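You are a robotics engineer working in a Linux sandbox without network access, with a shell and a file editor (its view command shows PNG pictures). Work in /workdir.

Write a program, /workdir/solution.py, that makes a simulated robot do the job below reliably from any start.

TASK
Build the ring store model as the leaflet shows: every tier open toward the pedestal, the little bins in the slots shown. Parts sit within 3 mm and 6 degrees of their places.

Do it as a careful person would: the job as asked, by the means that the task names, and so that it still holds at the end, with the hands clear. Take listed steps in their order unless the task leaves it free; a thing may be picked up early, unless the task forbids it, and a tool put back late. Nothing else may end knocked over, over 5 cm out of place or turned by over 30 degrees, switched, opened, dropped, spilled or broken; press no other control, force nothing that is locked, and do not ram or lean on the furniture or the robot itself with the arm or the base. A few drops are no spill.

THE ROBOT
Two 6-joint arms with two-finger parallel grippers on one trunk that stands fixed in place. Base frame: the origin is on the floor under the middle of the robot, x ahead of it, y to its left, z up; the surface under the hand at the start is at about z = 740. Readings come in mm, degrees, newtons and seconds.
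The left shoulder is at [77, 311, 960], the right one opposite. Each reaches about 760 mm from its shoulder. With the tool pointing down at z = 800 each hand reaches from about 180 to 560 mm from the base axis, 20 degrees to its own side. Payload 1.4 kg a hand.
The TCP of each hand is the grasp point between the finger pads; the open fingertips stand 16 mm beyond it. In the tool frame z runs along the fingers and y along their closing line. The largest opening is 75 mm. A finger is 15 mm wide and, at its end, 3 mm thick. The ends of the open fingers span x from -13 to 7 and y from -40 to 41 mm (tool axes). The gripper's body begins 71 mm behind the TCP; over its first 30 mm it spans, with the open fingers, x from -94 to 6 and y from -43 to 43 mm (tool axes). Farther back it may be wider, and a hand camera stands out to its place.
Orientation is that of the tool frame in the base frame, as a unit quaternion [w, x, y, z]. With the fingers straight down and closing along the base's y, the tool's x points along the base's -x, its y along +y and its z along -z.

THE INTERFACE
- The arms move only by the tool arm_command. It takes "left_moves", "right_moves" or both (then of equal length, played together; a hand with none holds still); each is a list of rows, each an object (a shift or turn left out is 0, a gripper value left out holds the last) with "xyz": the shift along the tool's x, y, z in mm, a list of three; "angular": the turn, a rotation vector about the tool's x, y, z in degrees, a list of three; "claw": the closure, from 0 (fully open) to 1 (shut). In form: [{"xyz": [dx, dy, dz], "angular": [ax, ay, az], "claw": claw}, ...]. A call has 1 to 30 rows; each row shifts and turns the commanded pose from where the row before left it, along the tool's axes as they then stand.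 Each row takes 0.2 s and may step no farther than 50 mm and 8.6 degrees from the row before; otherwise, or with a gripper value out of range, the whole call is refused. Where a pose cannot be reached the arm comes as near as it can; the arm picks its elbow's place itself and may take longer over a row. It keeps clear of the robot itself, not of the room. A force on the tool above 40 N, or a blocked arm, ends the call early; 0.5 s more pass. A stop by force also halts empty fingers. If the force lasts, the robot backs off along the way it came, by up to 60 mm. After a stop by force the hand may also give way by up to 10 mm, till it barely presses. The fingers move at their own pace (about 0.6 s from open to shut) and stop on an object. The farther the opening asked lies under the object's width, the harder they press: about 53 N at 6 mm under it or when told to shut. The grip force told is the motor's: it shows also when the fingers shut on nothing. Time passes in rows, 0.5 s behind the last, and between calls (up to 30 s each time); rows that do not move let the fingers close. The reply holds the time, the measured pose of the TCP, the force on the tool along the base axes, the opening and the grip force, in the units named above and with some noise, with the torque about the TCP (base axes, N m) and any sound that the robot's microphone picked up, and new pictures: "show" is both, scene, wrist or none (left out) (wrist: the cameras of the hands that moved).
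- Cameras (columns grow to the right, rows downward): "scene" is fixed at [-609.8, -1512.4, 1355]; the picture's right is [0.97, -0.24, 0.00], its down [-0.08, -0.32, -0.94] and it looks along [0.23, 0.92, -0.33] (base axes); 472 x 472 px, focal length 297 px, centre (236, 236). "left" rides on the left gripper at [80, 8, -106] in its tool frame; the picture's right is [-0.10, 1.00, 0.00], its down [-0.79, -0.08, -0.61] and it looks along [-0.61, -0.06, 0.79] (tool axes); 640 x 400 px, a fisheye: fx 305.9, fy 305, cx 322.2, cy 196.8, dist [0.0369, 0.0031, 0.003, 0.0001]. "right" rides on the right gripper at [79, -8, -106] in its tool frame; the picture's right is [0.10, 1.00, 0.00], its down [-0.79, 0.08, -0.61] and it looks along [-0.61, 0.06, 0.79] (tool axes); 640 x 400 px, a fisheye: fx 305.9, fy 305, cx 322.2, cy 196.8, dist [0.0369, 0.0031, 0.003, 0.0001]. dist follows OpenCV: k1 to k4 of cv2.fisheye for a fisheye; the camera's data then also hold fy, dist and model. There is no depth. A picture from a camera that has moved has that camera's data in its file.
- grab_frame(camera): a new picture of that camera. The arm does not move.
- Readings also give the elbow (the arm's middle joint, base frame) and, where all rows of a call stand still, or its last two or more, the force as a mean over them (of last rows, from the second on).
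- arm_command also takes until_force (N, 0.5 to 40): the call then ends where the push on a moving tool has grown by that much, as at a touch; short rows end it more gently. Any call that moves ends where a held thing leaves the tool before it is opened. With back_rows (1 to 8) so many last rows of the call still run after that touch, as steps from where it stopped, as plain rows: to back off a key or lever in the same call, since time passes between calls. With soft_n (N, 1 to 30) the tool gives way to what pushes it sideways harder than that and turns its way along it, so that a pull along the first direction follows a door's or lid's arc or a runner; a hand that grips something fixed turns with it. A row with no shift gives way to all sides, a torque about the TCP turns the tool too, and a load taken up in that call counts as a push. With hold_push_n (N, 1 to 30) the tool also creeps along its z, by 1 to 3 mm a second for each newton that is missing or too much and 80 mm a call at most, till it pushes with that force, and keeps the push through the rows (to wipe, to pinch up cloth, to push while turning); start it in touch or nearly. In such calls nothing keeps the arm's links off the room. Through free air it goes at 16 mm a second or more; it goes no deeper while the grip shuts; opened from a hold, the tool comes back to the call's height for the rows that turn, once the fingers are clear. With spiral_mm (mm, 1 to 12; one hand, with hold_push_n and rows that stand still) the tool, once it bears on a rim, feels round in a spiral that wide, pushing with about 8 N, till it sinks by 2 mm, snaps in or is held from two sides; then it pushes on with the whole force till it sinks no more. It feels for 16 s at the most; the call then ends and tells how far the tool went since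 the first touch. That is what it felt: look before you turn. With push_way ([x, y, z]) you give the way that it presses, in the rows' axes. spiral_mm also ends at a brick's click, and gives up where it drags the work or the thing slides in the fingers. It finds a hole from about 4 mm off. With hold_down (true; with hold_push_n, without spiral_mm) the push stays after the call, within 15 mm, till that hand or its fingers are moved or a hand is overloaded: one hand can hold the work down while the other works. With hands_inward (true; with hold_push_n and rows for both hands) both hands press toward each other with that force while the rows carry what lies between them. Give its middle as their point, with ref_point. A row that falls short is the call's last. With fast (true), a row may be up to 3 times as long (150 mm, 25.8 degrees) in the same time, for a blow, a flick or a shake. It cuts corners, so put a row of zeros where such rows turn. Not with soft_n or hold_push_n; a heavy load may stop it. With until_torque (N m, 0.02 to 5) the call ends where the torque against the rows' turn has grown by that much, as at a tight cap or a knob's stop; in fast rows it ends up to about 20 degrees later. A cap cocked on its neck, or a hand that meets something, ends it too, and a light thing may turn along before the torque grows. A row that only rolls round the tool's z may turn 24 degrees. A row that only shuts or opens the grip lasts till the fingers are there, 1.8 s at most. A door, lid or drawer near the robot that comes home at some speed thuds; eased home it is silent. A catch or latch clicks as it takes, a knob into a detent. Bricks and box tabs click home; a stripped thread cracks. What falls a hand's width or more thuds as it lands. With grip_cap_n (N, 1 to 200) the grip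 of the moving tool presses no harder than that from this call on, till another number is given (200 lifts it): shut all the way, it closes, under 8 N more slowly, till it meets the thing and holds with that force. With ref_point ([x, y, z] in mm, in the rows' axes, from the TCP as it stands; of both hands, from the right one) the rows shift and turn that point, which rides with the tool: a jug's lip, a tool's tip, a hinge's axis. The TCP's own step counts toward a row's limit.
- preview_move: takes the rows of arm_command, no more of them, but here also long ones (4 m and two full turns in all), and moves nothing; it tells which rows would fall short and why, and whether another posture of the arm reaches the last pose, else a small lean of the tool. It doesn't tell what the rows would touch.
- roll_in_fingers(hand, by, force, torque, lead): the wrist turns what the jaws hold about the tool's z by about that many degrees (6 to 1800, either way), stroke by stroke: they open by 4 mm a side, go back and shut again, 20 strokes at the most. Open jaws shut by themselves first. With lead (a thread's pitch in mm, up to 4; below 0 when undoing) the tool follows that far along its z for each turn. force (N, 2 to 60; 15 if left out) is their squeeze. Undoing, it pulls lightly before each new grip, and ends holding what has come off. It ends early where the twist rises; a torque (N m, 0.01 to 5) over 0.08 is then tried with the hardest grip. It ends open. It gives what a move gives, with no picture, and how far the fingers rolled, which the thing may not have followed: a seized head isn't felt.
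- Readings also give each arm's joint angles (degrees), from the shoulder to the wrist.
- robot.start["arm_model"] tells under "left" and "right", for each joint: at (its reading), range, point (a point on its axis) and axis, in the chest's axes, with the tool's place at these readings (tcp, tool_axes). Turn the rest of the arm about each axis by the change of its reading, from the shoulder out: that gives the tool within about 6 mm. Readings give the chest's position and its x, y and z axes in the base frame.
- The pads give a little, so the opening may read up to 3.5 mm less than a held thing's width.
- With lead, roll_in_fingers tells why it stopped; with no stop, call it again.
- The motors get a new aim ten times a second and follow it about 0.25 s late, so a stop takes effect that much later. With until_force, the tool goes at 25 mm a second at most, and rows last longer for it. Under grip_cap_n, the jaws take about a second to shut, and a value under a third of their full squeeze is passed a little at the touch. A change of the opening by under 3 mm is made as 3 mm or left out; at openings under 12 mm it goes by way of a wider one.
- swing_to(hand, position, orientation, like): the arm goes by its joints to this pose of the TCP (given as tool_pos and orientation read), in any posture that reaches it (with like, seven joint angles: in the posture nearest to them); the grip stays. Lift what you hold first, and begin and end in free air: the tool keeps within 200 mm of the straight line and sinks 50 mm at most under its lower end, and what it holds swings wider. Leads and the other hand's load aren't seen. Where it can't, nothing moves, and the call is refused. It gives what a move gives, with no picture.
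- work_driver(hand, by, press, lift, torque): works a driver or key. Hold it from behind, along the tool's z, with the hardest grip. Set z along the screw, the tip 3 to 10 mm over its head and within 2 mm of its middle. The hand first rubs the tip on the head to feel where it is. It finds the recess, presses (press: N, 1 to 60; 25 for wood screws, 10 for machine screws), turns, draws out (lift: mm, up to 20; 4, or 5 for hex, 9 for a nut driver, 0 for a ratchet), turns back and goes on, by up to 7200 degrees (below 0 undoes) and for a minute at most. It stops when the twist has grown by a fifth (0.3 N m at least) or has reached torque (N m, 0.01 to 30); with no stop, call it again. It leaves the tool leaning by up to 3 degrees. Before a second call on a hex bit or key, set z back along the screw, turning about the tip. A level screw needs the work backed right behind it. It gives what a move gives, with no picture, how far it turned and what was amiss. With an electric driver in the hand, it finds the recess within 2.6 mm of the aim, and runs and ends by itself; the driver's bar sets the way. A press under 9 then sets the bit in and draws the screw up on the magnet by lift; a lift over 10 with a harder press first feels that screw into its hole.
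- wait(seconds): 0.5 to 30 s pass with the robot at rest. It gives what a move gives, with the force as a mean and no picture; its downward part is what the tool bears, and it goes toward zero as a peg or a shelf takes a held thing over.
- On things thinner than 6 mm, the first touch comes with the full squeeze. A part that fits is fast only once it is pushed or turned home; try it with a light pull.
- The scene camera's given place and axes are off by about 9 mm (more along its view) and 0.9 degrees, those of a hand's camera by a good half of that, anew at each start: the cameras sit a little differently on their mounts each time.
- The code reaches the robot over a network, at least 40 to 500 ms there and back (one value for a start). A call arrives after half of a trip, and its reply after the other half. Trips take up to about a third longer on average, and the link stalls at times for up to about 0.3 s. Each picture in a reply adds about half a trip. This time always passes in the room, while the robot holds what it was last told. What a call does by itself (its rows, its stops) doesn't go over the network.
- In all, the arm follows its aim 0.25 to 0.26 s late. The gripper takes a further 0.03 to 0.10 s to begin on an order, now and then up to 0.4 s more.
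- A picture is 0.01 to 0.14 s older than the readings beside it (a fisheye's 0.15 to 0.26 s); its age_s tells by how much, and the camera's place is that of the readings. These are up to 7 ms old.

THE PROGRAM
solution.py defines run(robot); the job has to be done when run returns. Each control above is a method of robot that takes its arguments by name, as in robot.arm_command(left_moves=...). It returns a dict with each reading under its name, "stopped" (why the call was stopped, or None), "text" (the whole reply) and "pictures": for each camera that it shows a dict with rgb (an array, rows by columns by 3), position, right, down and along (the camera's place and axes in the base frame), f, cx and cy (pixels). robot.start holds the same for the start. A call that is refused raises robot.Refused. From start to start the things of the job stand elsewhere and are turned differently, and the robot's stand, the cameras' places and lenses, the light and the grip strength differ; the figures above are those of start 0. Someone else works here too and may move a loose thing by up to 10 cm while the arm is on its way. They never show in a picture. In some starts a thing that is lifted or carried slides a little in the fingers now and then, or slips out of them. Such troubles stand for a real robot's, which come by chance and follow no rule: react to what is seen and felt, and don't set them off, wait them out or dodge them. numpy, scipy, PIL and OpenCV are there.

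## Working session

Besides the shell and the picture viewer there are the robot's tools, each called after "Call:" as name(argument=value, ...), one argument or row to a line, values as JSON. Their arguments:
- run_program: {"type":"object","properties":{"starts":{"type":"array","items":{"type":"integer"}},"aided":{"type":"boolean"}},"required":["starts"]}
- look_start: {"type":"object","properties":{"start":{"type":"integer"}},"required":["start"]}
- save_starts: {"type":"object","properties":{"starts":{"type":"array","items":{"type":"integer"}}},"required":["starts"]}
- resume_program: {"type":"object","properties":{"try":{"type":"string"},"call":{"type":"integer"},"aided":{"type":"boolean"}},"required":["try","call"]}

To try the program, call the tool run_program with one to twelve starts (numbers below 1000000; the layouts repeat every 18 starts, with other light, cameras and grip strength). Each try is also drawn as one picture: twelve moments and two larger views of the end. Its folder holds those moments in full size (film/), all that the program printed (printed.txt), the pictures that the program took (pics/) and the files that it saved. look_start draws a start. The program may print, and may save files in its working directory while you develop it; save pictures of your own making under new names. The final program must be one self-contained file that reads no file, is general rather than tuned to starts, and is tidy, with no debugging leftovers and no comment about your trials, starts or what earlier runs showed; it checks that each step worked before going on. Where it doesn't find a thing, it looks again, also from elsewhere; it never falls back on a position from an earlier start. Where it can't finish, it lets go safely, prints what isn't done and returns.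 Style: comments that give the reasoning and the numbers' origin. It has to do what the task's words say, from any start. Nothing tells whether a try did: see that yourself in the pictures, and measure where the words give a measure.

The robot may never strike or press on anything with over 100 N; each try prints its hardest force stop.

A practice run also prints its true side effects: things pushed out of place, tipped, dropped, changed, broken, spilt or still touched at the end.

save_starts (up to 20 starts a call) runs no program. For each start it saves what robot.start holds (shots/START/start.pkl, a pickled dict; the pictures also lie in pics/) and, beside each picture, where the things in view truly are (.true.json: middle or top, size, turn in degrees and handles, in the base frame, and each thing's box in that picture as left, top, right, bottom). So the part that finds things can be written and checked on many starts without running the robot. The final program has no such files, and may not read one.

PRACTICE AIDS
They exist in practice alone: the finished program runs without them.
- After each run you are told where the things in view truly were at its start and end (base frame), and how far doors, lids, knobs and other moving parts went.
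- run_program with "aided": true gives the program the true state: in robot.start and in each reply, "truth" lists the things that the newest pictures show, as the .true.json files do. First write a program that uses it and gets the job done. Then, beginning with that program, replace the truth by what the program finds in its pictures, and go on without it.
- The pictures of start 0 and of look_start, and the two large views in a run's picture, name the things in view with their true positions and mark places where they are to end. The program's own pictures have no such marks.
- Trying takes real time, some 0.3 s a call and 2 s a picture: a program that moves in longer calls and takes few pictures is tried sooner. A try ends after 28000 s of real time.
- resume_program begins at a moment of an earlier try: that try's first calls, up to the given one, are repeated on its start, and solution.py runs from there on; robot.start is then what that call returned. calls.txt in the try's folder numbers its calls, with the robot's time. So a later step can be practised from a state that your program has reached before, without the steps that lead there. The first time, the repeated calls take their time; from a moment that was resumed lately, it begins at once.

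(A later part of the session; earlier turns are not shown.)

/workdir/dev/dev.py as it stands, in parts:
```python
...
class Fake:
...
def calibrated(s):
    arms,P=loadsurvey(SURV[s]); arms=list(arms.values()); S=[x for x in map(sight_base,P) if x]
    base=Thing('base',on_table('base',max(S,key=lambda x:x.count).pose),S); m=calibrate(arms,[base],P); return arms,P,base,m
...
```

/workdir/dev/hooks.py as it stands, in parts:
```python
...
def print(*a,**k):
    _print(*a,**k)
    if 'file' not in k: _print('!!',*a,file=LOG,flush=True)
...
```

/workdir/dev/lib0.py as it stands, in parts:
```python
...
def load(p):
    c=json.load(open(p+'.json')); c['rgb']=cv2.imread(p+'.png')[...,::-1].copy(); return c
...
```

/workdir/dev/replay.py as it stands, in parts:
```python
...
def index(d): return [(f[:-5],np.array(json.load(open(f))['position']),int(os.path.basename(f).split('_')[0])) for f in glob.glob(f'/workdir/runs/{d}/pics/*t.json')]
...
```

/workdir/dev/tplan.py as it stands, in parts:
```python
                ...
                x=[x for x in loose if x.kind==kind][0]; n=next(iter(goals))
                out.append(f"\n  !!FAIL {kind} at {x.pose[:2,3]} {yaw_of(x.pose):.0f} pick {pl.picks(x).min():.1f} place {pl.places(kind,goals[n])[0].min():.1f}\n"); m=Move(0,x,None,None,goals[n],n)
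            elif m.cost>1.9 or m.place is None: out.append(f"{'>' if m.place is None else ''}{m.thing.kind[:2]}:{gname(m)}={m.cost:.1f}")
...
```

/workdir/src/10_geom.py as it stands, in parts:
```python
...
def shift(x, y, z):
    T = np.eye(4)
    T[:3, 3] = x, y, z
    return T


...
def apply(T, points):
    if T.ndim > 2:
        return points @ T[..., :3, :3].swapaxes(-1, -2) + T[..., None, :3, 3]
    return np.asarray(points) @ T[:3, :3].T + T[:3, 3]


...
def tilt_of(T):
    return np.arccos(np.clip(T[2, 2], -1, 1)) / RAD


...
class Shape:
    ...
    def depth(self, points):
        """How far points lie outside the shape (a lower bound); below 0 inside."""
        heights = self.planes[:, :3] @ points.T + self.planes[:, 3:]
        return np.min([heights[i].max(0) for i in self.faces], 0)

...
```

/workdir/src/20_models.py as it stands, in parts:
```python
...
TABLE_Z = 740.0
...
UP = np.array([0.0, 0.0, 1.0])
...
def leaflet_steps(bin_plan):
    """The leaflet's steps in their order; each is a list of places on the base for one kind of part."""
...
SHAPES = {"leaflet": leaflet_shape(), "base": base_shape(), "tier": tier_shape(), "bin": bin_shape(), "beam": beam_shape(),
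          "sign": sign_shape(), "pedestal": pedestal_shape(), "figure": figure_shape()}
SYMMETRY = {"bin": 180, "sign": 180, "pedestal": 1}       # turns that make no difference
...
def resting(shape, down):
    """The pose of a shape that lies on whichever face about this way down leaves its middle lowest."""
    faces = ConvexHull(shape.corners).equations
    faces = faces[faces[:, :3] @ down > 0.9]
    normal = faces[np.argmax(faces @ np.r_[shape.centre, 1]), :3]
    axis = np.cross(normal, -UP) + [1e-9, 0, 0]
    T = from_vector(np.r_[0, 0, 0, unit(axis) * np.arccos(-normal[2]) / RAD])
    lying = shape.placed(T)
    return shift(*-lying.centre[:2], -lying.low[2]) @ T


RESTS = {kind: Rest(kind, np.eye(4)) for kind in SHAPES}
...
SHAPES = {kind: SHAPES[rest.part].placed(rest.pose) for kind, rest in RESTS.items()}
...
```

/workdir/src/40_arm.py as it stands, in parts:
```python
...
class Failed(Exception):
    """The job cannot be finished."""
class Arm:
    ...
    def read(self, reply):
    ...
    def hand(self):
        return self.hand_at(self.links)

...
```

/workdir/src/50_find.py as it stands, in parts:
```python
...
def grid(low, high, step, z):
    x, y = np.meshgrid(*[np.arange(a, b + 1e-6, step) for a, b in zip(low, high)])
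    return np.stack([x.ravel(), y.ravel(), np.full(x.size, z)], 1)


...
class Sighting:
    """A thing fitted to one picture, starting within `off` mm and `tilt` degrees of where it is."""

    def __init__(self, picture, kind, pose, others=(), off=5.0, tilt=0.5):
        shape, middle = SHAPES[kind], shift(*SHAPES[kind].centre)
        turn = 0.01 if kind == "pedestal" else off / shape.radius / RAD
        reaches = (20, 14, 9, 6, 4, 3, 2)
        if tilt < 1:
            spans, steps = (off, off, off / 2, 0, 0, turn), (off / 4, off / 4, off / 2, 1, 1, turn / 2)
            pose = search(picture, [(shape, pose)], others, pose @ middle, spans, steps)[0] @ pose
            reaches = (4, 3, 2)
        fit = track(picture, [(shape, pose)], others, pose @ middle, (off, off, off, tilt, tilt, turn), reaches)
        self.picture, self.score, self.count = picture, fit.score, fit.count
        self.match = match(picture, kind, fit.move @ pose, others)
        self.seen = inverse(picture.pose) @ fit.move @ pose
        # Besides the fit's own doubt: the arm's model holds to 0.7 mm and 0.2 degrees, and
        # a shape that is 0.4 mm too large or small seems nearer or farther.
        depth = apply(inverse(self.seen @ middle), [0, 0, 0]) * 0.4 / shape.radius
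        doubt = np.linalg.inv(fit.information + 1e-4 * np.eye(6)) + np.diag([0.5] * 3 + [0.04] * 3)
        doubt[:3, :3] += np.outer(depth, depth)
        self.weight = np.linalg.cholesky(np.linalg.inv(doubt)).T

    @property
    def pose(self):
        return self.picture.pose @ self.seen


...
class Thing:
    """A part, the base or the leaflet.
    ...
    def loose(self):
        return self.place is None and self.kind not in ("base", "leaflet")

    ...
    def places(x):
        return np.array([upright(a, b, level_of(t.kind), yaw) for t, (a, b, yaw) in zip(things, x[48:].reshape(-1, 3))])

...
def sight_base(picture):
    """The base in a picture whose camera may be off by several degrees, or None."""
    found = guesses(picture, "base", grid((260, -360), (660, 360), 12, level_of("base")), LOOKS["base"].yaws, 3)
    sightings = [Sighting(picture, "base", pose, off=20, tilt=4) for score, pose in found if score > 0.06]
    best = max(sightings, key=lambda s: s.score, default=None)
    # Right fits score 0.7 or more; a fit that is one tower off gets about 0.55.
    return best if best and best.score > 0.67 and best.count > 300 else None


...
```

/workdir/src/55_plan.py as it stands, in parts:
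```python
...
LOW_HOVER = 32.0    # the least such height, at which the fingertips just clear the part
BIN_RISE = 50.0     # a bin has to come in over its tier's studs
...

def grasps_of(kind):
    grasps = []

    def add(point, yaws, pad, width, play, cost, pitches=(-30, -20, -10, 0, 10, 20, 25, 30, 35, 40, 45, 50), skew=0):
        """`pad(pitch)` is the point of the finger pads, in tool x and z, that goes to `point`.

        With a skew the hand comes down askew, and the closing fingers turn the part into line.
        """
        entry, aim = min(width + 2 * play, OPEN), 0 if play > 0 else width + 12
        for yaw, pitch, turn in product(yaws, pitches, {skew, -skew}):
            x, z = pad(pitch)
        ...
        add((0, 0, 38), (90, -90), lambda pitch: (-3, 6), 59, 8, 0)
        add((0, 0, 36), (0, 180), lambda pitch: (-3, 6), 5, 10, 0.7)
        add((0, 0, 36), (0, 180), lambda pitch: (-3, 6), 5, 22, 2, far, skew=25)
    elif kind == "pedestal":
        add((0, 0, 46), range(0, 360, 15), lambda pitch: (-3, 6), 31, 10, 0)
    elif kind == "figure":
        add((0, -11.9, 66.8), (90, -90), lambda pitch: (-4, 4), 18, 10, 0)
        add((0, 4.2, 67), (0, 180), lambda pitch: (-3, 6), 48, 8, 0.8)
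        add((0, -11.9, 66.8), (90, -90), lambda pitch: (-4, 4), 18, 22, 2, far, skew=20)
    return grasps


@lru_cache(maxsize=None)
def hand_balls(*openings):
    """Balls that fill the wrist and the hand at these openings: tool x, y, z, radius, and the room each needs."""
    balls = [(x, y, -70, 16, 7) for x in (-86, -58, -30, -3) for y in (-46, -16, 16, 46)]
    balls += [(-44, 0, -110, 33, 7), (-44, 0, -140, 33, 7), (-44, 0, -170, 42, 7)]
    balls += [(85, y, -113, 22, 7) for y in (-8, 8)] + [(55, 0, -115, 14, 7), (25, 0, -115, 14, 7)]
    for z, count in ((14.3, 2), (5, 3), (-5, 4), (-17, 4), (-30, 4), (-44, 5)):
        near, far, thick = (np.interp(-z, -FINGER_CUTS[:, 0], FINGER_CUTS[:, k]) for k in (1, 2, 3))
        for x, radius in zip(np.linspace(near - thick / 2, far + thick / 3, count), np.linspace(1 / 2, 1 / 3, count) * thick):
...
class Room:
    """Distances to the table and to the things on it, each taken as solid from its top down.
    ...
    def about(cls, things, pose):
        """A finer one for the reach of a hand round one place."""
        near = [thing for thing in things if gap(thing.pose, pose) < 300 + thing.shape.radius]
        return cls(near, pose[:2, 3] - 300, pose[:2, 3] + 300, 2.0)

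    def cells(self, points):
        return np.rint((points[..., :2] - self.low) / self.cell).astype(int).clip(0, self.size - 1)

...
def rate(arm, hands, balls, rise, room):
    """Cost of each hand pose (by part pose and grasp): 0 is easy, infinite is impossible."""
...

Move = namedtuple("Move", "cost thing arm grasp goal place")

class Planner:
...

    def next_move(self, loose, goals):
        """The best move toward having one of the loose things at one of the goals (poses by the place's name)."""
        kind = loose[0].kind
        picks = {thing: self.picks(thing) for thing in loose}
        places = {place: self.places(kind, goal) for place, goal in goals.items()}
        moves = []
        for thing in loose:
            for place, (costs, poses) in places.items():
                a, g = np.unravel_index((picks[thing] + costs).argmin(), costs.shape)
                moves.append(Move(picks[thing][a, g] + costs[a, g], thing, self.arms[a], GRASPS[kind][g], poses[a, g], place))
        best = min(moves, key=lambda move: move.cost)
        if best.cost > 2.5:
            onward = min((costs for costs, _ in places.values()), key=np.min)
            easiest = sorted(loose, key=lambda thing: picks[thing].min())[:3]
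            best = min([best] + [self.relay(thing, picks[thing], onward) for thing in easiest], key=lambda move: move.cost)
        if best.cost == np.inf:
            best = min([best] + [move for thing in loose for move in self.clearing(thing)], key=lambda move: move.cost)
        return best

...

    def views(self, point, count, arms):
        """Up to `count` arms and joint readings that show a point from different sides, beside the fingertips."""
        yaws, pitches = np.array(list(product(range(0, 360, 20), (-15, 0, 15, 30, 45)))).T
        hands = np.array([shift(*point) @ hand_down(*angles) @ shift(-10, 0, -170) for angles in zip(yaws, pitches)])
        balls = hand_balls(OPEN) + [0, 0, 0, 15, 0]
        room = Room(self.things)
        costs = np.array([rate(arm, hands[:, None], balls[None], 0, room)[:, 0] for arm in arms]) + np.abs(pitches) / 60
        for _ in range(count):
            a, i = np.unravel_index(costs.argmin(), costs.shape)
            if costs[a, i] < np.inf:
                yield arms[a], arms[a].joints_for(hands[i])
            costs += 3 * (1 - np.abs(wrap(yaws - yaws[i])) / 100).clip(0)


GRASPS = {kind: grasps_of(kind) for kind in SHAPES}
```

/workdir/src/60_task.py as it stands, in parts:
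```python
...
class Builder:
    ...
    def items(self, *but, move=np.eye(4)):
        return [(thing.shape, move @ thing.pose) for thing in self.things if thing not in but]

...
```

```bash
cd /workdir && python - <<'E'
s=open('src/20_models.py').read()
s=s.replace("[1e-9, 0, 0]","[1e-6, 0, 0]")
open('src/20_models.py','w').write(s)

s=open('src/50_find.py').read()
s=s.replace('''    """A thing fitted to one picture, starting within `off` mm and `tilt` degrees of where it is."""

    def __init__(self, picture, kind, pose, others=(), off=5.0, tilt=0.5):
''','''    """A thing fitted to one picture, starting within `off` mm of where it is."""

    def __init__(self, picture, kind, pose, others=(), off=5.0):
''')
s=s.replace('''        reaches = (20, 14, 9, 6, 4, 3, 2)
        if tilt < 1:
''','''        # Far off, it is the camera that is not yet calibrated. A fallen part may lie aslant.
        reaches, tilt = (20, 14, 9, 6, 4, 3, 2), 4 if off > 15 else 0.5 if kind == RESTS[kind].part else 3
        if off <= 15:
''')
s=s.replace("off=20, tilt=4)","off=20)")
open('src/50_find.py','w').write(s)

s=open('src/55_plan.py').read()
s=s.replace('''def grasps_of(kind):
    grasps = []
''','''# Where a fallen part can be pinched: the closing axis, the width, and x, y and z of points in its upright frame.
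PINCHES = {"tier": [(0, 58, [0], (-16, 0, 16), (6, 20, 33)), (1, 44, (-24.5, 24.5), [0], (10, 30))],
           "bin": [(0, 36, [0], (-19, 0, 19), [24]), (0, 33, [0], (-17, 0, 17), [8]),
                   (1, 55, (-10, 0, 10), [0], [24]), (1, 52, (-9, 0, 9), [0], [8])],
           "sign": [(0, 59, [0], [0], (5, 22, 38)), (1, 5, (-21, 21), [0], [38])],
           "pedestal": [(0, 31, [0], [0], [44])],
           "figure": [(0, 18, [0], [-11.9], [66.8]), (0, 18, [0], [23.7], [72]), (1, 48, [0], [4.2], [67]),
                      (0, 26, [0], [0], [16]), (1, 26, [0], [0], [16])]}


def clear_of(shape, hand, opening):
    """Whether the open hand gets to a pose from straight above without touching the shape."""
    balls = hand_balls(opening)
    points = apply(hand, balls[:, :3]) + np.arange(0, 66, 5)[:, None, None] * UP
    return (shape.depth(points.reshape(-1, 3)).reshape(-1, len(balls)) > balls[:, 3] + balls[:, 4]).all()


@lru_cache(maxsize=None)
def grasps_of(kind):
    grasps = []
''')
s=s.replace('''        add((0, -11.9, 66.8), (90, -90), lambda pitch: (-4, 4), 18, 22, 2, far, skew=20)
    return grasps
''','''        add((0, -11.9, 66.8), (90, -90), lambda pitch: (-4, 4), 18, 22, 2, far, skew=20)
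    else:
        part, rest = RESTS[kind]
        for axis, width, *spots in PINCHES[part]:
            yaw = np.arctan2(rest[1, axis], rest[0, axis]) / RAD
            for x, y, z in apply(rest, list(product(*spots))) if abs(rest[2, axis]) < 0.2 else ():
                # 12 mm keep the fingertips off the table; the higher the point, the freer the hand.
                add((x, y, max(z, 12)), (yaw + 90, yaw - 90), lambda pitch: (-1.5, 9), width, 8 if width == 44 else 10,
                    (SHAPES[kind].high[2] - z) / 50, (-50, -45, -40, -35, -30, 0, 20, 35, 40, 45, 50, 55, 60))
        grasps = [grasp for grasp in grasps if clear_of(SHAPES[kind], grasp.hand, grasp.entry)]
    return grasps
''')
i=s.index('Move = namedtuple'); j=s.index('    def views(')
s=s[:i]+'''# A move leaves a thing at `goal` as this `kind`; `place` names a place on the model, or is None on the table.
Move = namedtuple("Move", "cost thing arm grasp goal kind place")


class Planner:
    """Chooses the next move. `things` is everything on the table, built or loose; `model` is what will stand."""

    def __init__(self, arms, things, model):
        self.arms, self.things, self.model = arms, things, model
        # The table's edges are not measured; it is there wherever the kit lay.
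        corners = np.vstack([apply(t.pose, t.shape.corners)[:, :2] for t in things if t.kind != "leaflet"])
        self.table = ConvexHull(corners).equations

    def without(self, *some):
        return [thing for thing in self.things if thing not in some]

    def options(self, grasps, poses, room, picking=False, rise=LOW_HOVER):
        """Costs by pose, arm and grasp."""
        hands = poses[:, None] @ np.array([grasp.pick if picking else grasp.hand for grasp in grasps])
        balls = np.array([grasp.balls for grasp in grasps])
        return np.stack([rate(arm, hands, balls, rise, room) for arm in self.arms], 1)

    def picks(self, thing, among=None):
        """Costs of picking a thing up, by arm and grasp; grasps like one that has failed cost more."""
        room, grasps = Room.about(among or self.without(thing), thing.pose), grasps_of(thing.kind)
        costs = self.options(grasps, thing.pose[None], room, True)[0] + [grasp.cost for grasp in grasps]
        for arm, failed in thing.failed:
            turns = [np.linalg.norm(grasp.hand[:3, :3] - failed.hand[:3, :3]) for grasp in grasps]
            costs[self.arms.index(arm)] += 1.5 * (1 - np.array(turns) / 0.5).clip(0)
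        return costs

    def building(self, loose, goals):
        """The best move toward having one of the loose things at one of the goals (poses by the place's name)."""
        kind, ends = loose[0].kind, {}
        for place, goal in goals.items():
            poses = goal @ rot(2, np.arange(0, 360, max(SYMMETRY.get(kind, 360), 15)))
            rise = BIN_RISE if kind == "bin" else LOW_HOVER
            costs = self.options(grasps_of(kind), poses, Room.about(self.things, goal), rise=rise)
            ends[kind, place] = costs.min(0), poses[costs.argmin(0)]
        return self.best_move(loose, ends)

    def righting(self, thing):
        """The best move toward standing a fallen thing up; the hand can tip it by a quarter turn at a time."""
        room, grasps, ends = Room(self.without(thing) + self.model, cell=3.0), grasps_of(thing.kind), {}
        lying = RESTS[thing.kind].pose
        for kind, rest in RESTS.items():
            if rest.part == thing.part and tilt_of(rest.pose) < tilt_of(lying) - 45:
                tip, poses = rest.pose @ inverse(lying), self.spots(kind, room, 50)
                some = [g for g, grasp in enumerate(grasps) if abs((tip @ grasp.hand)[2, 1]) < 0.2
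                        and tilt_of(tip @ grasp.hand) > 115 and clear_of(SHAPES[kind], tip @ grasp.hand, grasp.entry)]
                costs = np.full((len(poses), 2, len(grasps)), np.inf)
                if some:
                    costs[..., some] = self.options([grasps[g] for g in some], poses @ tip, room)
                    costs += np.linalg.norm(poses[:, :2, 3] - thing.pose[:2, 3], axis=1)[:, None, None] / 600
                    ends[kind, None] = costs.min(0), poses[costs.argmin(0)]
        return self.best_move([thing], ends)

    def best_move(self, loose, ends):
        """`ends` gives, by kind and place, the costs and poses of setting a thing there with each arm and grasp."""
        picks, moves = {thing: self.picks(thing) for thing in loose}, []
        for thing, (end, (costs, poses)) in product(loose, ends.items()):
            a, g = np.unravel_index((picks[thing] + costs).argmin(), costs.shape)
            moves.append(Move(picks[thing][a, g] + costs[a, g], thing, self.arms[a], grasps_of(thing.kind)[g],
                              poses[a, g], *end))
        best = min(moves, key=lambda move: move.cost)
        if best.cost > 2.5:
            onward = min((costs for costs, _ in ends.values()), key=np.min)
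            easiest = sorted(loose, key=lambda thing: picks[thing].min())[:3]
            best = min([best] + [self.relay(thing, picks[thing], onward) for thing in easiest], key=lambda move: move.cost)
        if best.cost == np.inf:
            best = min([best] + [move for thing in loose for move in self.clearing(thing)], key=lambda move: move.cost)
        return best

    def clearing(self, thing):
        """Moves that take a loose neighbour out of the hand's way to the thing."""
        for other in self.without(thing):
            if other.loose and gap(other.pose, thing.pose) < 170 + other.shape.radius:
                if self.picks(thing, self.without(thing, other)).min() < np.inf:
                    yield self.relay(other, self.picks(other), 0, thing)

    def rescue(self):
        """A move for a loose thing that the growing model would put out of the hands' reach, if there is one."""
        fixed = [thing for thing in self.things if not thing.loose]
        for thing in self.without(*fixed):
            if gap(thing.pose, fixed[0].pose) < 350 and self.picks(thing, fixed + self.model).min() > 4:
                move = self.relay(thing, self.picks(thing), 0)
                if move.cost < np.inf:
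                    return move
        return None

    def spots(self, kind, room, step=30):
        """Poses on the table with 25 mm of room all round."""
        shape, points = SHAPES[kind], grid((230, -640), (620, 600), step, TABLE_Z)
        turns = rot(2, np.arange(0, SYMMETRY.get(kind, 360), 15))
        poses = (np.array([shift(*point) for point in points])[:, None] @ turns).reshape(-1, 4, 4)
        outline = apply(poses, shape.corners[ConvexHull(shape.corners[:, :2]).vertices])
        inner = apply(poses, shape.points[::len(shape.points) // 25])
        i, j = np.moveaxis(room.cells(np.concatenate([outline, inner], 1)), -1, 0)
        on_table = (outline[..., :2] @ self.table[:, :2].T + self.table[:, 2]).max((1, 2)) < 0
        return poses[on_table & (room.across[i, j, 1].min(1) > 25)]

    def relay(self, thing, picks, onward, shunned=None):
        """A move to a spot on the table from which the thing can be taken in a better way."""
        room, grasps = Room(self.without(thing) + self.model, cell=3.0), grasps_of(thing.kind)
        poses = self.spots(thing.kind, room, 30 if thing.kind == thing.part else 60)
        if shunned:
            poses = poses[np.linalg.norm(poses[:, :2, 3] - shunned.pose[:2, 3], axis=1) > 200 + thing.shape.radius]
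        onward = onward + np.array([grasp.cost for grasp in grasps])
        extra = 1 + np.linalg.norm(poses[:, :2, 3] - thing.pose[:2, 3], axis=1) / 600
        # Reach alone is quick to rate; only the best spots are then checked for room.
        for check in (None, room):
            costs = self.options(grasps, poses, check)
            # Where no spot serves at once, one that can be taken in many ways leads on to another.
            variety = 12 - 4 * np.isfinite(costs).mean((1, 2))
            total = (costs + picks).min((1, 2)) + np.minimum((costs + onward).min((1, 2)), variety) + extra
            best = np.argsort(total)[:120]
            poses, costs, total, extra = poses[best], costs[best], total[best], extra[best]
        a, g = np.unravel_index((costs[0] + picks).argmin(), picks.shape)
        return Move(total[0], thing, self.arms[a], grasps[g], poses[0], thing.kind, None)

    def refuge(self, arm):
        """A spot to set down what an arm holds."""
        room = Room(self.without(arm.load) + self.model, cell=3.0)
        poses = self.spots(arm.load.kind, room)
        costs = rate(arm, poses[:, None] @ inverse(arm.held), arm.grasp.balls[None], LOW_HOVER, room)[:, 0]
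        costs += np.linalg.norm(poses[:, :2, 3] - arm.hand[:2, 3], axis=1) / 600
        if costs.min() == np.inf:
            raise Failed(f"there is no room to set the {arm.load.part} down")
        return poses[costs.argmin()]

'''+s[j:]
s=s.replace('''

GRASPS = {kind: grasps_of(kind) for kind in SHAPES}
''','')
open('src/55_plan.py','w').write(s)
s=open('dev/tplan.py').read()
s=s.replace('next_move','building').replace("goals[n],n)","goals[n],kind,n)").replace(" place {pl.places(kind,goals[n])[0].min():.1f}","")
open('dev/tplan.py','w').write(s)
E
cat > dev/tright.py <<'E'
exec(open('/workdir/dev/dev.py').read())
STEPS=leaflet_steps([[1,0,1],[0,1,1],[1,1,1]])
def gname(m):
    H=m.grasp.hand; return f"{m.arm.name[0].upper()}w{m.grasp.width}p{np.arcsin(-H[2,0])/RAD:.0f}"
rng=np.random.default_rng(int(sys.argv[1]))
for kind,rest in RESTS.items():
    if kind==rest.part or not any(a in kind for a in sys.argv[2:] or ['']): continue
    s=rng.choice([0,2,4,9,10,11,12,13,17])
    st=pickle.load(open('/workdir/shots/0/start.pkl','rb')); arms=[Arm(Fake(st),h) for h in SIDES]
    things=[Thing(k,T) for k,T in pickle.load(open(f'/workdir/dev/lay{s}.pkl','rb'))]; base=things[0]; pl=Planner(arms,things,[Thing(p.kind,base.pose@p.pose) for st in STEPS for p in st]); t=time.time(); out=[]
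    x=rng.choice([t for t in things if t.kind==rest.part]); x.kind=kind; x.pose=x.pose@rot(2,rng.uniform(0,360)); p0=x.pose[:2,3].round()
    for k in range(6):
        m=pl.righting(x)
        if m.cost==np.inf: out.append(f'FAIL pick {pl.picks(x).min():.1f}'); break
        out.append(f"{'' if m.thing is x else 'clear:'}{gname(m)}={m.cost:.1f}>{m.kind[len(m.thing.part):] or 'up'}"); m.thing.pose,m.thing.kind=m.goal,m.kind
        if x.kind==x.part: break
    print(kind,s,p0,len(grasps_of(kind)),f'{time.time()-t:.0f}s',' | '.join(out),flush=True)
E
python dev/tright.py 1 & python dev/tright.py 2 > /tmp/o2; wait; cat /tmp/o2
```

```text
tier on its left 10 [535. 332.] 48 1s Lw44p20=3.1> on its left | Lw44p-40=1.8>up
tier on its right 0 [296. 263.] 48 1s Lw44p0=3.7> on its right | Rw44p55=2.4>up
tier on its front 4 [248. 156.] 231 10s Rw58p35=13.5> on its front | Rw58p0=12.4> on its front | Rw58p0=12.4> on its front | Rw58p0=12.4> on its front | Rw58p0=12.4> on its front | Rw58p0=12.4> on its front
tier on its back 4 [353. 165.] 223 3s Rw58p20=5.9> on its back | Rw58p45=2.4>up
tier upside down 11 [382. 177.] 217 3s Rw58p45=1.7> on its front | Rw58p0=12.2> on its front | Rw58p20=12.2> on its front | Rw58p20=12.2> on its front | Rw58p20=12.2> on its front | Rw58p20=12.2> on its front
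bin on its left 13 [ 329. -401.] 156 1s Rw55p40=2.6>up
bin on its back 13 [ 360. -255.] 156 0s Rw36p45=1.6>up
bin upside down 2 [ 514. -514.] 312 4s Rw52p20=3.7> upside down | Rw33p50=2.4> on its back | Rw36p0=3.3> on its back | Rw36p50=1.9>up
sign on its left 17 [ 415. -144.] 42 1s Lw5p50=2.5>up
sign on its back 2 [ 342. -546.] 78 3s Rw59p0=13.6> on its back | Rw59p0=13.4> on its back | Rw59p0=13.4> on its back | Rw59p0=13.4> on its back | Rw59p0=13.4> on its back | Rw59p0=13.4> on its back
pedestal on its back 10 [ 737. -305.] 26 0s FAIL pick inf
figure on its left 4 [ 511. -616.] 47 1s Rw26p35=4.6> on its left | Rw48p40=1.9>up
figure on its right 10 [ 661. -163.] 47 1s Rw48p45=16.2> on its right | Rw26p20=13.5> on its right | Rw26p0=4.5> on its right | Rw48p35=2.3>up
figure on its front 10 [ 661. -163.] 67 0s Rw18p-45=2.5>up
figure on its back 0 [ 411. -283.] 70 1s Rw18p0=1.7> on its back | Rw18p20=0.5>up
tier on its left 13 [432. 179.] 48 1s Rw44p50=2.8>up
tier on its right 9 [278. 371.] 48 2s Lw44p0=6.0> on its right | Lw44p0=6.0> on its right | Lw44p0=6.0> on its right | Lw44p0=6.0> on its right | Lw44p0=6.0> on its right | Lw44p0=6.0> on its right
tier on its front 9 [490. 322.] 231 3s Lw58p0=12.3> on its front | Lw58p0=12.2> on its front | Lw58p0=12.2> on its front | Lw58p0=12.2> on its front | Lw58p0=12.2> on its front | Lw58p0=12.2> on its front
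tier on its back 17 [284. 211.] 223 3s Lw58p0=3.8> on its back | Rw58p50=2.4>up
tier upside down 11 [407. 262.] 217 3s Lw58p-30=2.4> on its front | Lw58p0=12.7> on its front | Lw58p0=12.7> on its front | Lw58p0=12.7> on its front | Lw58p0=12.7> on its front | Lw58p0=12.7> on its front
bin on its left 4 [ 373. -541.] 156 2s Rw55p0=2.6> on its left | Rw55p45=1.3>up
bin on its back 12 [ 584. -289.] 156 1s FAIL pick inf
bin upside down 17 [ 368. -237.] 312 5s Rw52p20=3.5> upside down | Rw33p50=2.3> on its back | Rw36p-40=2.0>up
sign on its left 17 [ 415. -144.] 42 0s Rw5p55=1.4>up
sign on its back 17 [ 415. -144.] 78 3s Rw59p20=14.4> on its back | Rw59p20=14.4> on its back | Rw59p20=14.4> on its back | Rw59p20=14.4> on its back | Rw59p20=14.4> on its back | Rw59p20=14.4> on its back
pedestal on its back 0 [ 551. -342.] 26 2s Rw31p20=12.7> on its back | Rw31p0=12.7> on its back | Rw31p0=12.7> on its back | Rw31p0=12.7> on its back | Rw31p0=12.7> on its back | Rw31p0=12.7> on its back
figure on its left 2 [ 412. -395.] 47 1s Rw26p0=3.6> on its left | Rw48p40=2.0>up
figure on its right 12 [ 284. -143.] 47 1s Rw26p0=4.0> on its right | Rw48p35=2.5>up
figure on its front 17 [ 494. -180.] 67 1s Rw18p0=1.9> on its front | Rw18p35=0.6>up
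figure on its back 17 [ 494. -180.] 70 0s Rw18p20=0.5>up
```

```bash
cd /workdir && wc -l src/*.py dev/*.py && cat src/10_geom.py src/20_models.py
```

```text
   198 src/10_geom.py
   164 src/20_models.py
   179 src/30_vision.py
   253 src/40_arm.py
   294 src/50_find.py
   356 src/55_plan.py
   353 src/60_task.py
    42 dev/cal3.py
    27 dev/dev.py
    21 dev/draw.py
     5 dev/ends.py
    16 dev/fing0.py
    34 dev/fitbase.py
    28 dev/fitfing.py
    39 dev/fitparts.py
    40 dev/fitparts2.py
    28 dev/fittier.py
    13 dev/fric.py
    92 dev/hooks.py
    34 dev/kinfit.py
    84 dev/lib0.py
     7 dev/noise.py
     8 dev/nudge.py
     9 dev/old.py
    37 dev/ph.py
     7 dev/pics.py
    22 dev/rect.py
    27 dev/rect2.py
    11 dev/replay.py
    13 dev/rim.py
    19 dev/stick.py
     5 dev/surv.py
     6 dev/teye.py
    16 dev/tfind.py
    22 dev/tplan.py
     6 dev/tr.py
    17 dev/tright.py
   119 dev/vis0.py
    19 dev/why.py
  2670 total
from collections import namedtuple
from contextlib import contextmanager
from copy import copy
from functools import lru_cache
from itertools import product

import cv2
import numpy as np
from scipy.optimize import least_squares
from scipy.spatial import ConvexHull
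from scipy.spatial.transform import Rotation

# ---------------------------------------------------------------------------
# Poses (4 x 4 matrices; mm and degrees throughout)
# ---------------------------------------------------------------------------

RAD = np.pi / 180


def rot(axis, angle):
    """Pose that turns about the x, y or z axis (0, 1, 2); for several angles, a stack of poses."""
    c, s = np.cos(angle * RAD), np.sin(angle * RAD)
    i, j = (axis + 1) % 3, (axis + 2) % 3
    T = np.zeros(np.shape(angle) + (4, 4))
    T[..., axis, axis] = T[..., 3, 3] = 1
    T[..., i, i], T[..., i, j], T[..., j, i], T[..., j, j] = c, -s, s, c
    return T


def shift(x, y, z):
    T = np.eye(4)
    T[:3, 3] = x, y, z
    return T


def raised(T, height):
    return shift(0, 0, height) @ T


def upright(x, y, z, yaw):
    return shift(x, y, z) @ rot(2, yaw)


def from_vector(v):
    """Pose from a shift (first three) and a rotation vector (last three)."""
    T = shift(*v[:3])
    T[:3, :3] = cv2.Rodrigues(np.asarray(v[3:], float) * RAD)[0]
    return T


def to_vector(T):
    return np.r_[T[:3, 3], Rotation.from_matrix(T[:3, :3]).as_rotvec(degrees=True)]


inverse = np.linalg.inv


def apply(T, points):
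    if T.ndim > 2:
        return points @ T[..., :3, :3].swapaxes(-1, -2) + T[..., None, :3, 3]
    return np.asarray(points) @ T[:3, :3].T + T[:3, 3]


def gap(a, b):
    return np.linalg.norm(a[:2, 3] - b[:2, 3])


def yaw_of(T):
    return np.arctan2(T[1, 0] - T[0, 1], T[0, 0] + T[1, 1]) / RAD


def tilt_of(T):
    return np.arccos(np.clip(T[2, 2], -1, 1)) / RAD


def wrap(angle, period=360):
    return (angle + period / 2) % period - period / 2


def unit(v):
    return v / (np.linalg.norm(v, axis=-1, keepdims=True) + 1e-12)


# ---------------------------------------------------------------------------
# Shapes: unions of convex solids, each given by its corners
# ---------------------------------------------------------------------------

def box(x0, x1, y0, y1, z0, z1):
    return np.array([[x, y, z] for x in (x0, x1) for y in (y0, y1) for z in (z0, z1)], float)


def ring(radius, z, x=0.0, y=0.0, sides=16):
    a = (np.arange(sides) + 0.5) * 2 * np.pi / sides
    return np.stack([x + radius * np.cos(a), y + radius * np.sin(a), np.full(sides, float(z))], 1)


def cylinder(radius, z0, z1, x=0.0, y=0.0, sides=16):
    return np.vstack([ring(radius, z0, x, y, sides), ring(radius, z1, x, y, sides)])


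STEP, ROUND, YELLOW, BLUE = range(4)


class Shape:
    """Convex solids, with points sampled along the edges that a picture can show.

    An edge is a STEP in brightness, a ROUND side that shows only as an outline,
    the middle of a printed YELLOW line, or the outline of a BLUE thing.
    `prints` are (kind, from, to, normal) of lines drawn on a face.
    """

    def __init__(self, solids, prints=(), spacing=2.0, blue=False):
        self.solids = solids
        self.take_measure()
        planes, edges = [], []
        for corners in solids:
            hull = ConvexHull(corners)
            planes.append(np.unique(hull.equations.round(4), axis=0))
            normals = hull.equations[:, :3]
            for i, others in enumerate(hull.neighbors):
                for k, j in enumerate(others):
                    bend = normals[i] @ normals[j]
                    if i < j and bend < 0.999:
                        a, b = corners[np.delete(hull.simplices[i], k)]
                        kind = BLUE if blue else ROUND if bend > 0.68 else STEP
                        edges.append((kind, a, b, normals[i], normals[j]))
        self.planes = np.vstack(planes)
        ends = np.cumsum([0] + [len(p) for p in planes])
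        self.faces = [slice(a, b) for a, b in zip(ends, ends[1:])]      # each solid's rows of the planes
        edges += [(kind, np.array(a, float), np.array(b, float), n, n) for kind, a, b, n in prints]
        rows = []
        for kind, a, b, n1, n2 in edges:
            count = max(1, int(round(np.linalg.norm(b - a) / spacing)))
            for t in (np.arange(count) + 0.5) / count:
                rows.append(np.r_[a + t * (b - a), unit(b - a), n1, n2, kind])
        rows = np.array(rows)
        p, n1, n2 = rows[:, :3], rows[:, 6:9], rows[:, 9:12]
        # Where another solid continues a face, the edge between them does not show.
        bend = np.sum(n1 * n2, 1, keepdims=True)
        over1 = self.depth(p + 0.05 * n1 - 0.2 * unit(n2 - bend * n1)) < 0
        over2 = self.depth(p + 0.05 * n2 - 0.2 * unit(n1 - bend * n2)) < 0
        beyond = self.depth(p + 0.1 * (n1 + n2)) < 0
        crease = beyond & (over1 != over2)
        keep = crease | ~(over1 | over2 | beyond)
        n1[crease & over1] = n2[crease & over1]
        n2[crease & over2] = n1[crease & over2]
        self.points, self.tangents = p[keep], rows[keep, 3:6]
        self.normals1, self.normals2 = n1[keep], n2[keep]
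        self.kinds = rows[keep, 12].astype(int)

    def placed(self, T):
        """The same shape in another frame."""
        shape = copy(self)
        shape.solids = [apply(T, corners) for corners in self.solids]
        shape.planes, shape.points = self.planes @ inverse(T), apply(T, self.points)
        shape.tangents, shape.normals1, shape.normals2 = (
            v @ T[:3, :3].T for v in (self.tangents, self.normals1, self.normals2))
        shape.take_measure()
        return shape

    def take_measure(self):
        self.corners = np.vstack(self.solids)
        self.low, self.high = self.corners.min(0), self.corners.max(0)
        self.centre = (self.low + self.high) / 2
        self.radius = np.linalg.norm(self.corners - self.centre, axis=1).max()

    def depth(self, points):
        """How far points lie outside the shape (a lower bound); below 0 inside."""
        heights = self.planes[:, :3] @ points.T + self.planes[:, 3:]
        return np.min([heights[i].max(0) for i in self.faces], 0)

    def showing(self, eye):
        """Indices of the edge points that show from eye, and the way out of the shape at each."""
        view = unit(eye - self.points)
        facing1, facing2 = np.sum(view * self.normals1, 1), np.sum(view * self.normals2, 1)
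        outline = (self.kinds == ROUND) | (self.kinds == BLUE)
        i = np.flatnonzero(np.where(outline, facing1 * facing2 < 0, np.maximum(facing1, facing2) > 0.03))
        outward = unit(self.normals1[i] + self.normals2[i])
        lifted = self.points[i] + 0.25 * outward
        # A blue outline must not have more blue behind it either.
        keep = ~self.hides(eye, lifted + 80 * (self.kinds[i, None] == BLUE) * unit(lifted - eye))
        return i[keep], outward[keep]

    def hides(self, eye, points, margin=0.0):
        """Which points lie behind the shape (grown by margin) as seen from eye."""
        rays, middle = points - eye, self.centre - eye
        lengths, reach = np.einsum("ij,ij->i", rays, rays), rays @ middle
        along = (reach / lengths).clip(0, 1)
        near = middle @ middle - along * (2 * reach - along * lengths) < (self.radius + margin) ** 2
        hidden = np.zeros(len(points), bool)
        if near.any():
            slope = (self.planes[:, :3] @ rays[near].T).astype(np.float32)
            height = (self.planes[:, :3] @ eye + self.planes[:, 3] - margin).astype(np.float32)[:, None]
            slope[slope == 0] = 1e-9
            t = -height / slope
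            enter, leave = np.where(slope < 0, t, 0), np.where(slope > 0, t, 1)
            hidden[near] = np.any([enter[i].max(0, initial=0) < leave[i].min(0, initial=1) for i in self.faces], 0)
        return hidden


# ---------------------------------------------------------------------------
# The kit. All sizes were measured from close-up pictures of the parts.
# Each part's origin is the middle of its underside; +y is its back.
# ---------------------------------------------------------------------------

TABLE_Z = 740.0
PLATE = 14.0                    # thickness of the base plate; its origin is on its top face
RING = shift(0, -72, 0)         # centre of the ring, where the pedestal stands
TOWER_ANGLES = (35, 0, -35)     # left, middle and right tower as seen from the pedestal
TOWER_RADIUS = 147.1
TIER_HEIGHT = 39.0
STUDS = [(x, y) for x in (-24.5, 24.5) for y in (-17.6, 17.6)]
BIN_IN_TIER = shift(0, -9.7, 2.5)    # as in the leaflet's view from above: flush with the rails' front
SIGN_PLACE = shift(91.65, -75.3, 0)
STICKER = (-127.5, -61.1, -100.2, -33.8)    # the BIN PLAN: left, right, bottom, top
STICKER_COLUMNS, STICKER_ROWS = (-113.5, -94.3, -75.1), (-89.0, -72.8, -56.5)
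UP = np.array([0.0, 0.0, 1.0])


def tower_place(tower, level):
    return RING @ rot(2, TOWER_ANGLES[tower]) @ shift(0, TOWER_RADIUS, level * TIER_HEIGHT)


Place = namedtuple("Place", "name kind pose")


def leaflet_steps(bin_plan):
    """The leaflet's steps in their order; each is a list of places on the base for one kind of part."""
    towers, steps = ("left", "middle", "right"), []
    for level in range(3):
        for kind, wanted, within in (("tier", [True] * 3, np.eye(4)), ("bin", bin_plan[level], BIN_IN_TIER)):
            steps.append([Place(f"{kind} {level + 1} of the {towers[t]} tower", kind, tower_place(t, level) @ within)
                          for t in range(3) if wanted[t]])
    rest = {"beam": RING @ shift(0, 164.7, 3 * TIER_HEIGHT), "sign": SIGN_PLACE, "pedestal": RING,
            "figure": raised(RING, 48.4)}
    return steps + [[Place(kind, kind, pose)] for kind, pose in rest.items()]


def loop(kind, corners, trim=0.0):
    """Printed lines round a polygon on a face that looks up."""
    pairs = zip(np.roll(corners, 1, axis=0), corners)
    return [(kind, a + trim * (b - a), b + trim * (a - b), UP) for a, b in pairs]


def base_shape():
    solids = [box(-140, 140, -110, 110, -PLATE, 0), apply(RING, cylinder(3, 0, 8, sides=12))]
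    solids += [apply(SIGN_PLACE, cylinder(2, 0, 4.5, x, sides=12)) for x in (-20, 20)]
    prints = loop(YELLOW, apply(RING, ring(25.2, 0, sides=48)))
    for tower in range(3):
        T = tower_place(tower, 0)
        solids += [apply(T, cylinder(2, 0, 4.5, x, y, 12)) for x, y in STUDS]
        footprint = [[-33.1, -39.7, 0], [33.1, -39.7, 0], [33.1, 26.5, 0], [-33.1, 26.5, 0]]
        prints += loop(YELLOW, apply(T, footprint), 0.05)
    x0, x1, y0, y1 = STICKER
    prints += loop(STEP, np.array([[x0, y0, 0.4], [x1, y0, 0.4], [x1, y1, 0.4], [x0, y1, 0.4]]))
    return Shape(solids, prints, 3.0)


def tier_shape():
    top = TIER_HEIGHT
    solids = [box(-20, 20, 18.2, 22.1, 15.8, 23.6), box(-20, 20, 18.1, 22.1, 0, 2.5)]
    for x, y in STUDS:
        solids.append(box(x - 4.5, x + 4.5, y - 4.5, y + 4.5, 0, top))
        solids.append(np.vstack([cylinder(2.05, top, top + 3.5, x, y, 10), ring(1.1, top + 5.1, x, y, 10)]))
    for side in (-1, 1):
        brace = [[24.5 + i * 1.2, y, z + k * 2.6] for i in (-1, 1) for k in (-1, 1)
                 for y, z in ((-13.1, 7.8), (13.1, 33.5))]
        for solid in (box(20.2, 28.8, -13.1, 13.1, top - 4.8, top), box(20.3, 28.7, -13.1, 13.1, 0, 4.2),
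                      np.array(brace), box(7.2, 20, -33.9, 18.1, 0, 2.5)):
            solids.append(solid * [side, 1, 1])
    return Shape(solids, spacing=1.8)


def bin_shape():
    def rounded(a, b, z):
        return [[i * x, k * y, z] for i in (-1, 1) for k in (-1, 1) for x, y in ((a, b - 2.3), (a - 2.3, b))]
    mouth = np.array([[-15.9, -25.3, 30.2], [15.9, -25.3, 30.2], [15.9, 25.3, 30.2], [-15.9, 25.3, 30.2]])
    return Shape([np.array(rounded(14.7, 24.2, 0) + rounded(18, 27.3, 28.3)),
                  np.array(rounded(18.6, 28, 28.3) + rounded(18.6, 28, 30.2))], loop(STEP, mouth, 0.06), 1.5, blue=True)


def beam_shape():
    """Three straight pieces over the towers' backs, and two that join them."""
    def end(angle, x):
        return apply(shift(0, -164.7, 0) @ rot(2, angle), [[x, r, z] for r in (160.2, 169.2) for z in (0, 18)])
    ends = [end(angle, x) for angle in TOWER_ANGLES for x in (-29.1, 29.1)]
    return Shape([np.vstack(pair) for pair in zip(ends, ends[1:])], spacing=2.5)


def sign_shape():
    stripe = [(STEP, [-29.5, side * 2.4, z], [29.5, side * 2.4, z], np.array([0.0, side, 0.0]))
              for side in (-1, 1) for z in (10.6, 18.2)]
    return Shape([box(-29.6, 29.6, -8.9, 8.9, 0, 6.6), box(-29.6, 29.6, -2.4, 2.4, 6.6, 48.2)], stripe, 1.5)


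def pedestal_shape():
    steps = ((20, 0, 2.5), (10.8, 2.5, 44.4), (15.6, 44.4, 48.4))
    return Shape([cylinder(*step, sides=24) for step in steps] + [cylinder(2.9, 48.4, 55, sides=12)])


def figure_shape():
    """The little model arm; it reaches out along +y."""
    def roller(radius, half_width, at):
        return cylinder(radius, -half_width, half_width, *at)[:, [2, 0, 1]]

    def link(half_width, half_depth, a, b):
        across = half_depth * unit(b - a)[::-1] * [-1, 1]
        return np.array([[x, *(e + k * across)] for x in (-half_width, half_width) for e in (a, b) for k in (-1, 1)])

    shoulder, elbow, wrist = np.array([[2, 25.5], [-11.9, 66.8], [23.7, 75.1]])
    return Shape([cylinder(14.8, 0, 7.4), cylinder(12.4, 7.4, 21), roller(8.8, 8.8, shoulder),
                  link(7, 4.8, shoulder, elbow), roller(7.9, 8.9, elbow), link(6.7, 3.5, elbow, wrist),
                  roller(5.4, 8.9, wrist), box(-7.6, 7.6, 18.9, 28.3, 60.5, 75)])


def leaflet_shape():
    """An A3 sheet that leans back by 30 degrees, away from the robot; its grid and dark panel show well."""
    lean = rot(1, 30) @ rot(2, -90) @ rot(0, 90)
    lines = loop(STEP, np.array([[109, 13, 0], [198, 13, 0], [198, 82, 0], [109, 82, 0]]))
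    lines += [(STEP, [x, 9, 0], [x, 274, 0], UP) for x in (-101, 0, 101)]
    lines += [(STEP, [-200, y, 0], [200, y, 0], UP) for y in (98, 186)]
    prints = [(kind, apply(lean, a), apply(lean, b), lean[:3, 2]) for kind, a, b, _ in lines]
    return Shape([apply(lean, box(-212, 212, 0, 301, -1, 0))], prints, 6.0)


SHAPES = {"leaflet": leaflet_shape(), "base": base_shape(), "tier": tier_shape(), "bin": bin_shape(), "beam": beam_shape(),
          "sign": sign_shape(), "pedestal": pedestal_shape(), "figure": figure_shape()}
SYMMETRY = {"bin": 180, "sign": 180, "pedestal": 1}       # turns that make no difference

# A part that falls may come to rest on another side; lying so, it counts as a kind of its own.
DOWN = {"on its left": (-1, 0, 0), "on its right": (1, 0, 0), "on its front": (0, -1, 0), "on its back": (0, 1, 0),
        "upside down": (0, 0, 1)}
FALLS = {"tier": list(DOWN), "bin": ["on its left", "on its back", "upside down"], "sign": ["on its left", "on its back"],
         "pedestal": ["on its back"], "figure": list(DOWN)[:4]}
Rest = namedtuple("Rest", "part pose")       # which part a kind is, and that part's pose in the kind's frame


def resting(shape, down):
    """The pose of a shape that lies on whichever face about this way down leaves its middle lowest."""
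    faces = ConvexHull(shape.corners).equations
    faces = faces[faces[:, :3] @ down > 0.9]
    normal = faces[np.argmax(faces @ np.r_[shape.centre, 1]), :3]
    axis = np.cross(normal, -UP) + [1e-6, 0, 0]
    T = from_vector(np.r_[0, 0, 0, unit(axis) * np.arccos(-normal[2]) / RAD])
    lying = shape.placed(T)
    return shift(*-lying.centre[:2], -lying.low[2]) @ T


RESTS = {kind: Rest(kind, np.eye(4)) for kind in SHAPES}
RESTS.update({f"{part} {side}": Rest(part, resting(SHAPES[part], DOWN[side])) for part in FALLS for side in FALLS[part]})
SHAPES = {kind: SHAPES[rest.part].placed(rest.pose) for kind, rest in RESTS.items()}

# A finger in the tool frame, in cuts from its tip up: z, camera-side x, far x, thickness.
FINGER_CUTS = np.array([[16, 5, -7.2, 3.4], [-5, 5.7, -23.7, 6.3], [-30, 8.6, -39, 12.9], [-58, 11, -70, 22.6]])


@lru_cache(maxsize=64)
def finger_shape(opening):
    cuts = [np.array([[near, 0, z], [near - 1, thick, z], [far, 0, z], [far, thick / 2, z]])
            for z, near, far, thick in FINGER_CUTS]
    return Shape([(np.vstack(pair) + [0, opening / 2, 0]) * [1, side, 1]
                  for side in (-1, 1) for pair in zip(cuts, cuts[1:])], spacing=1.5)
```

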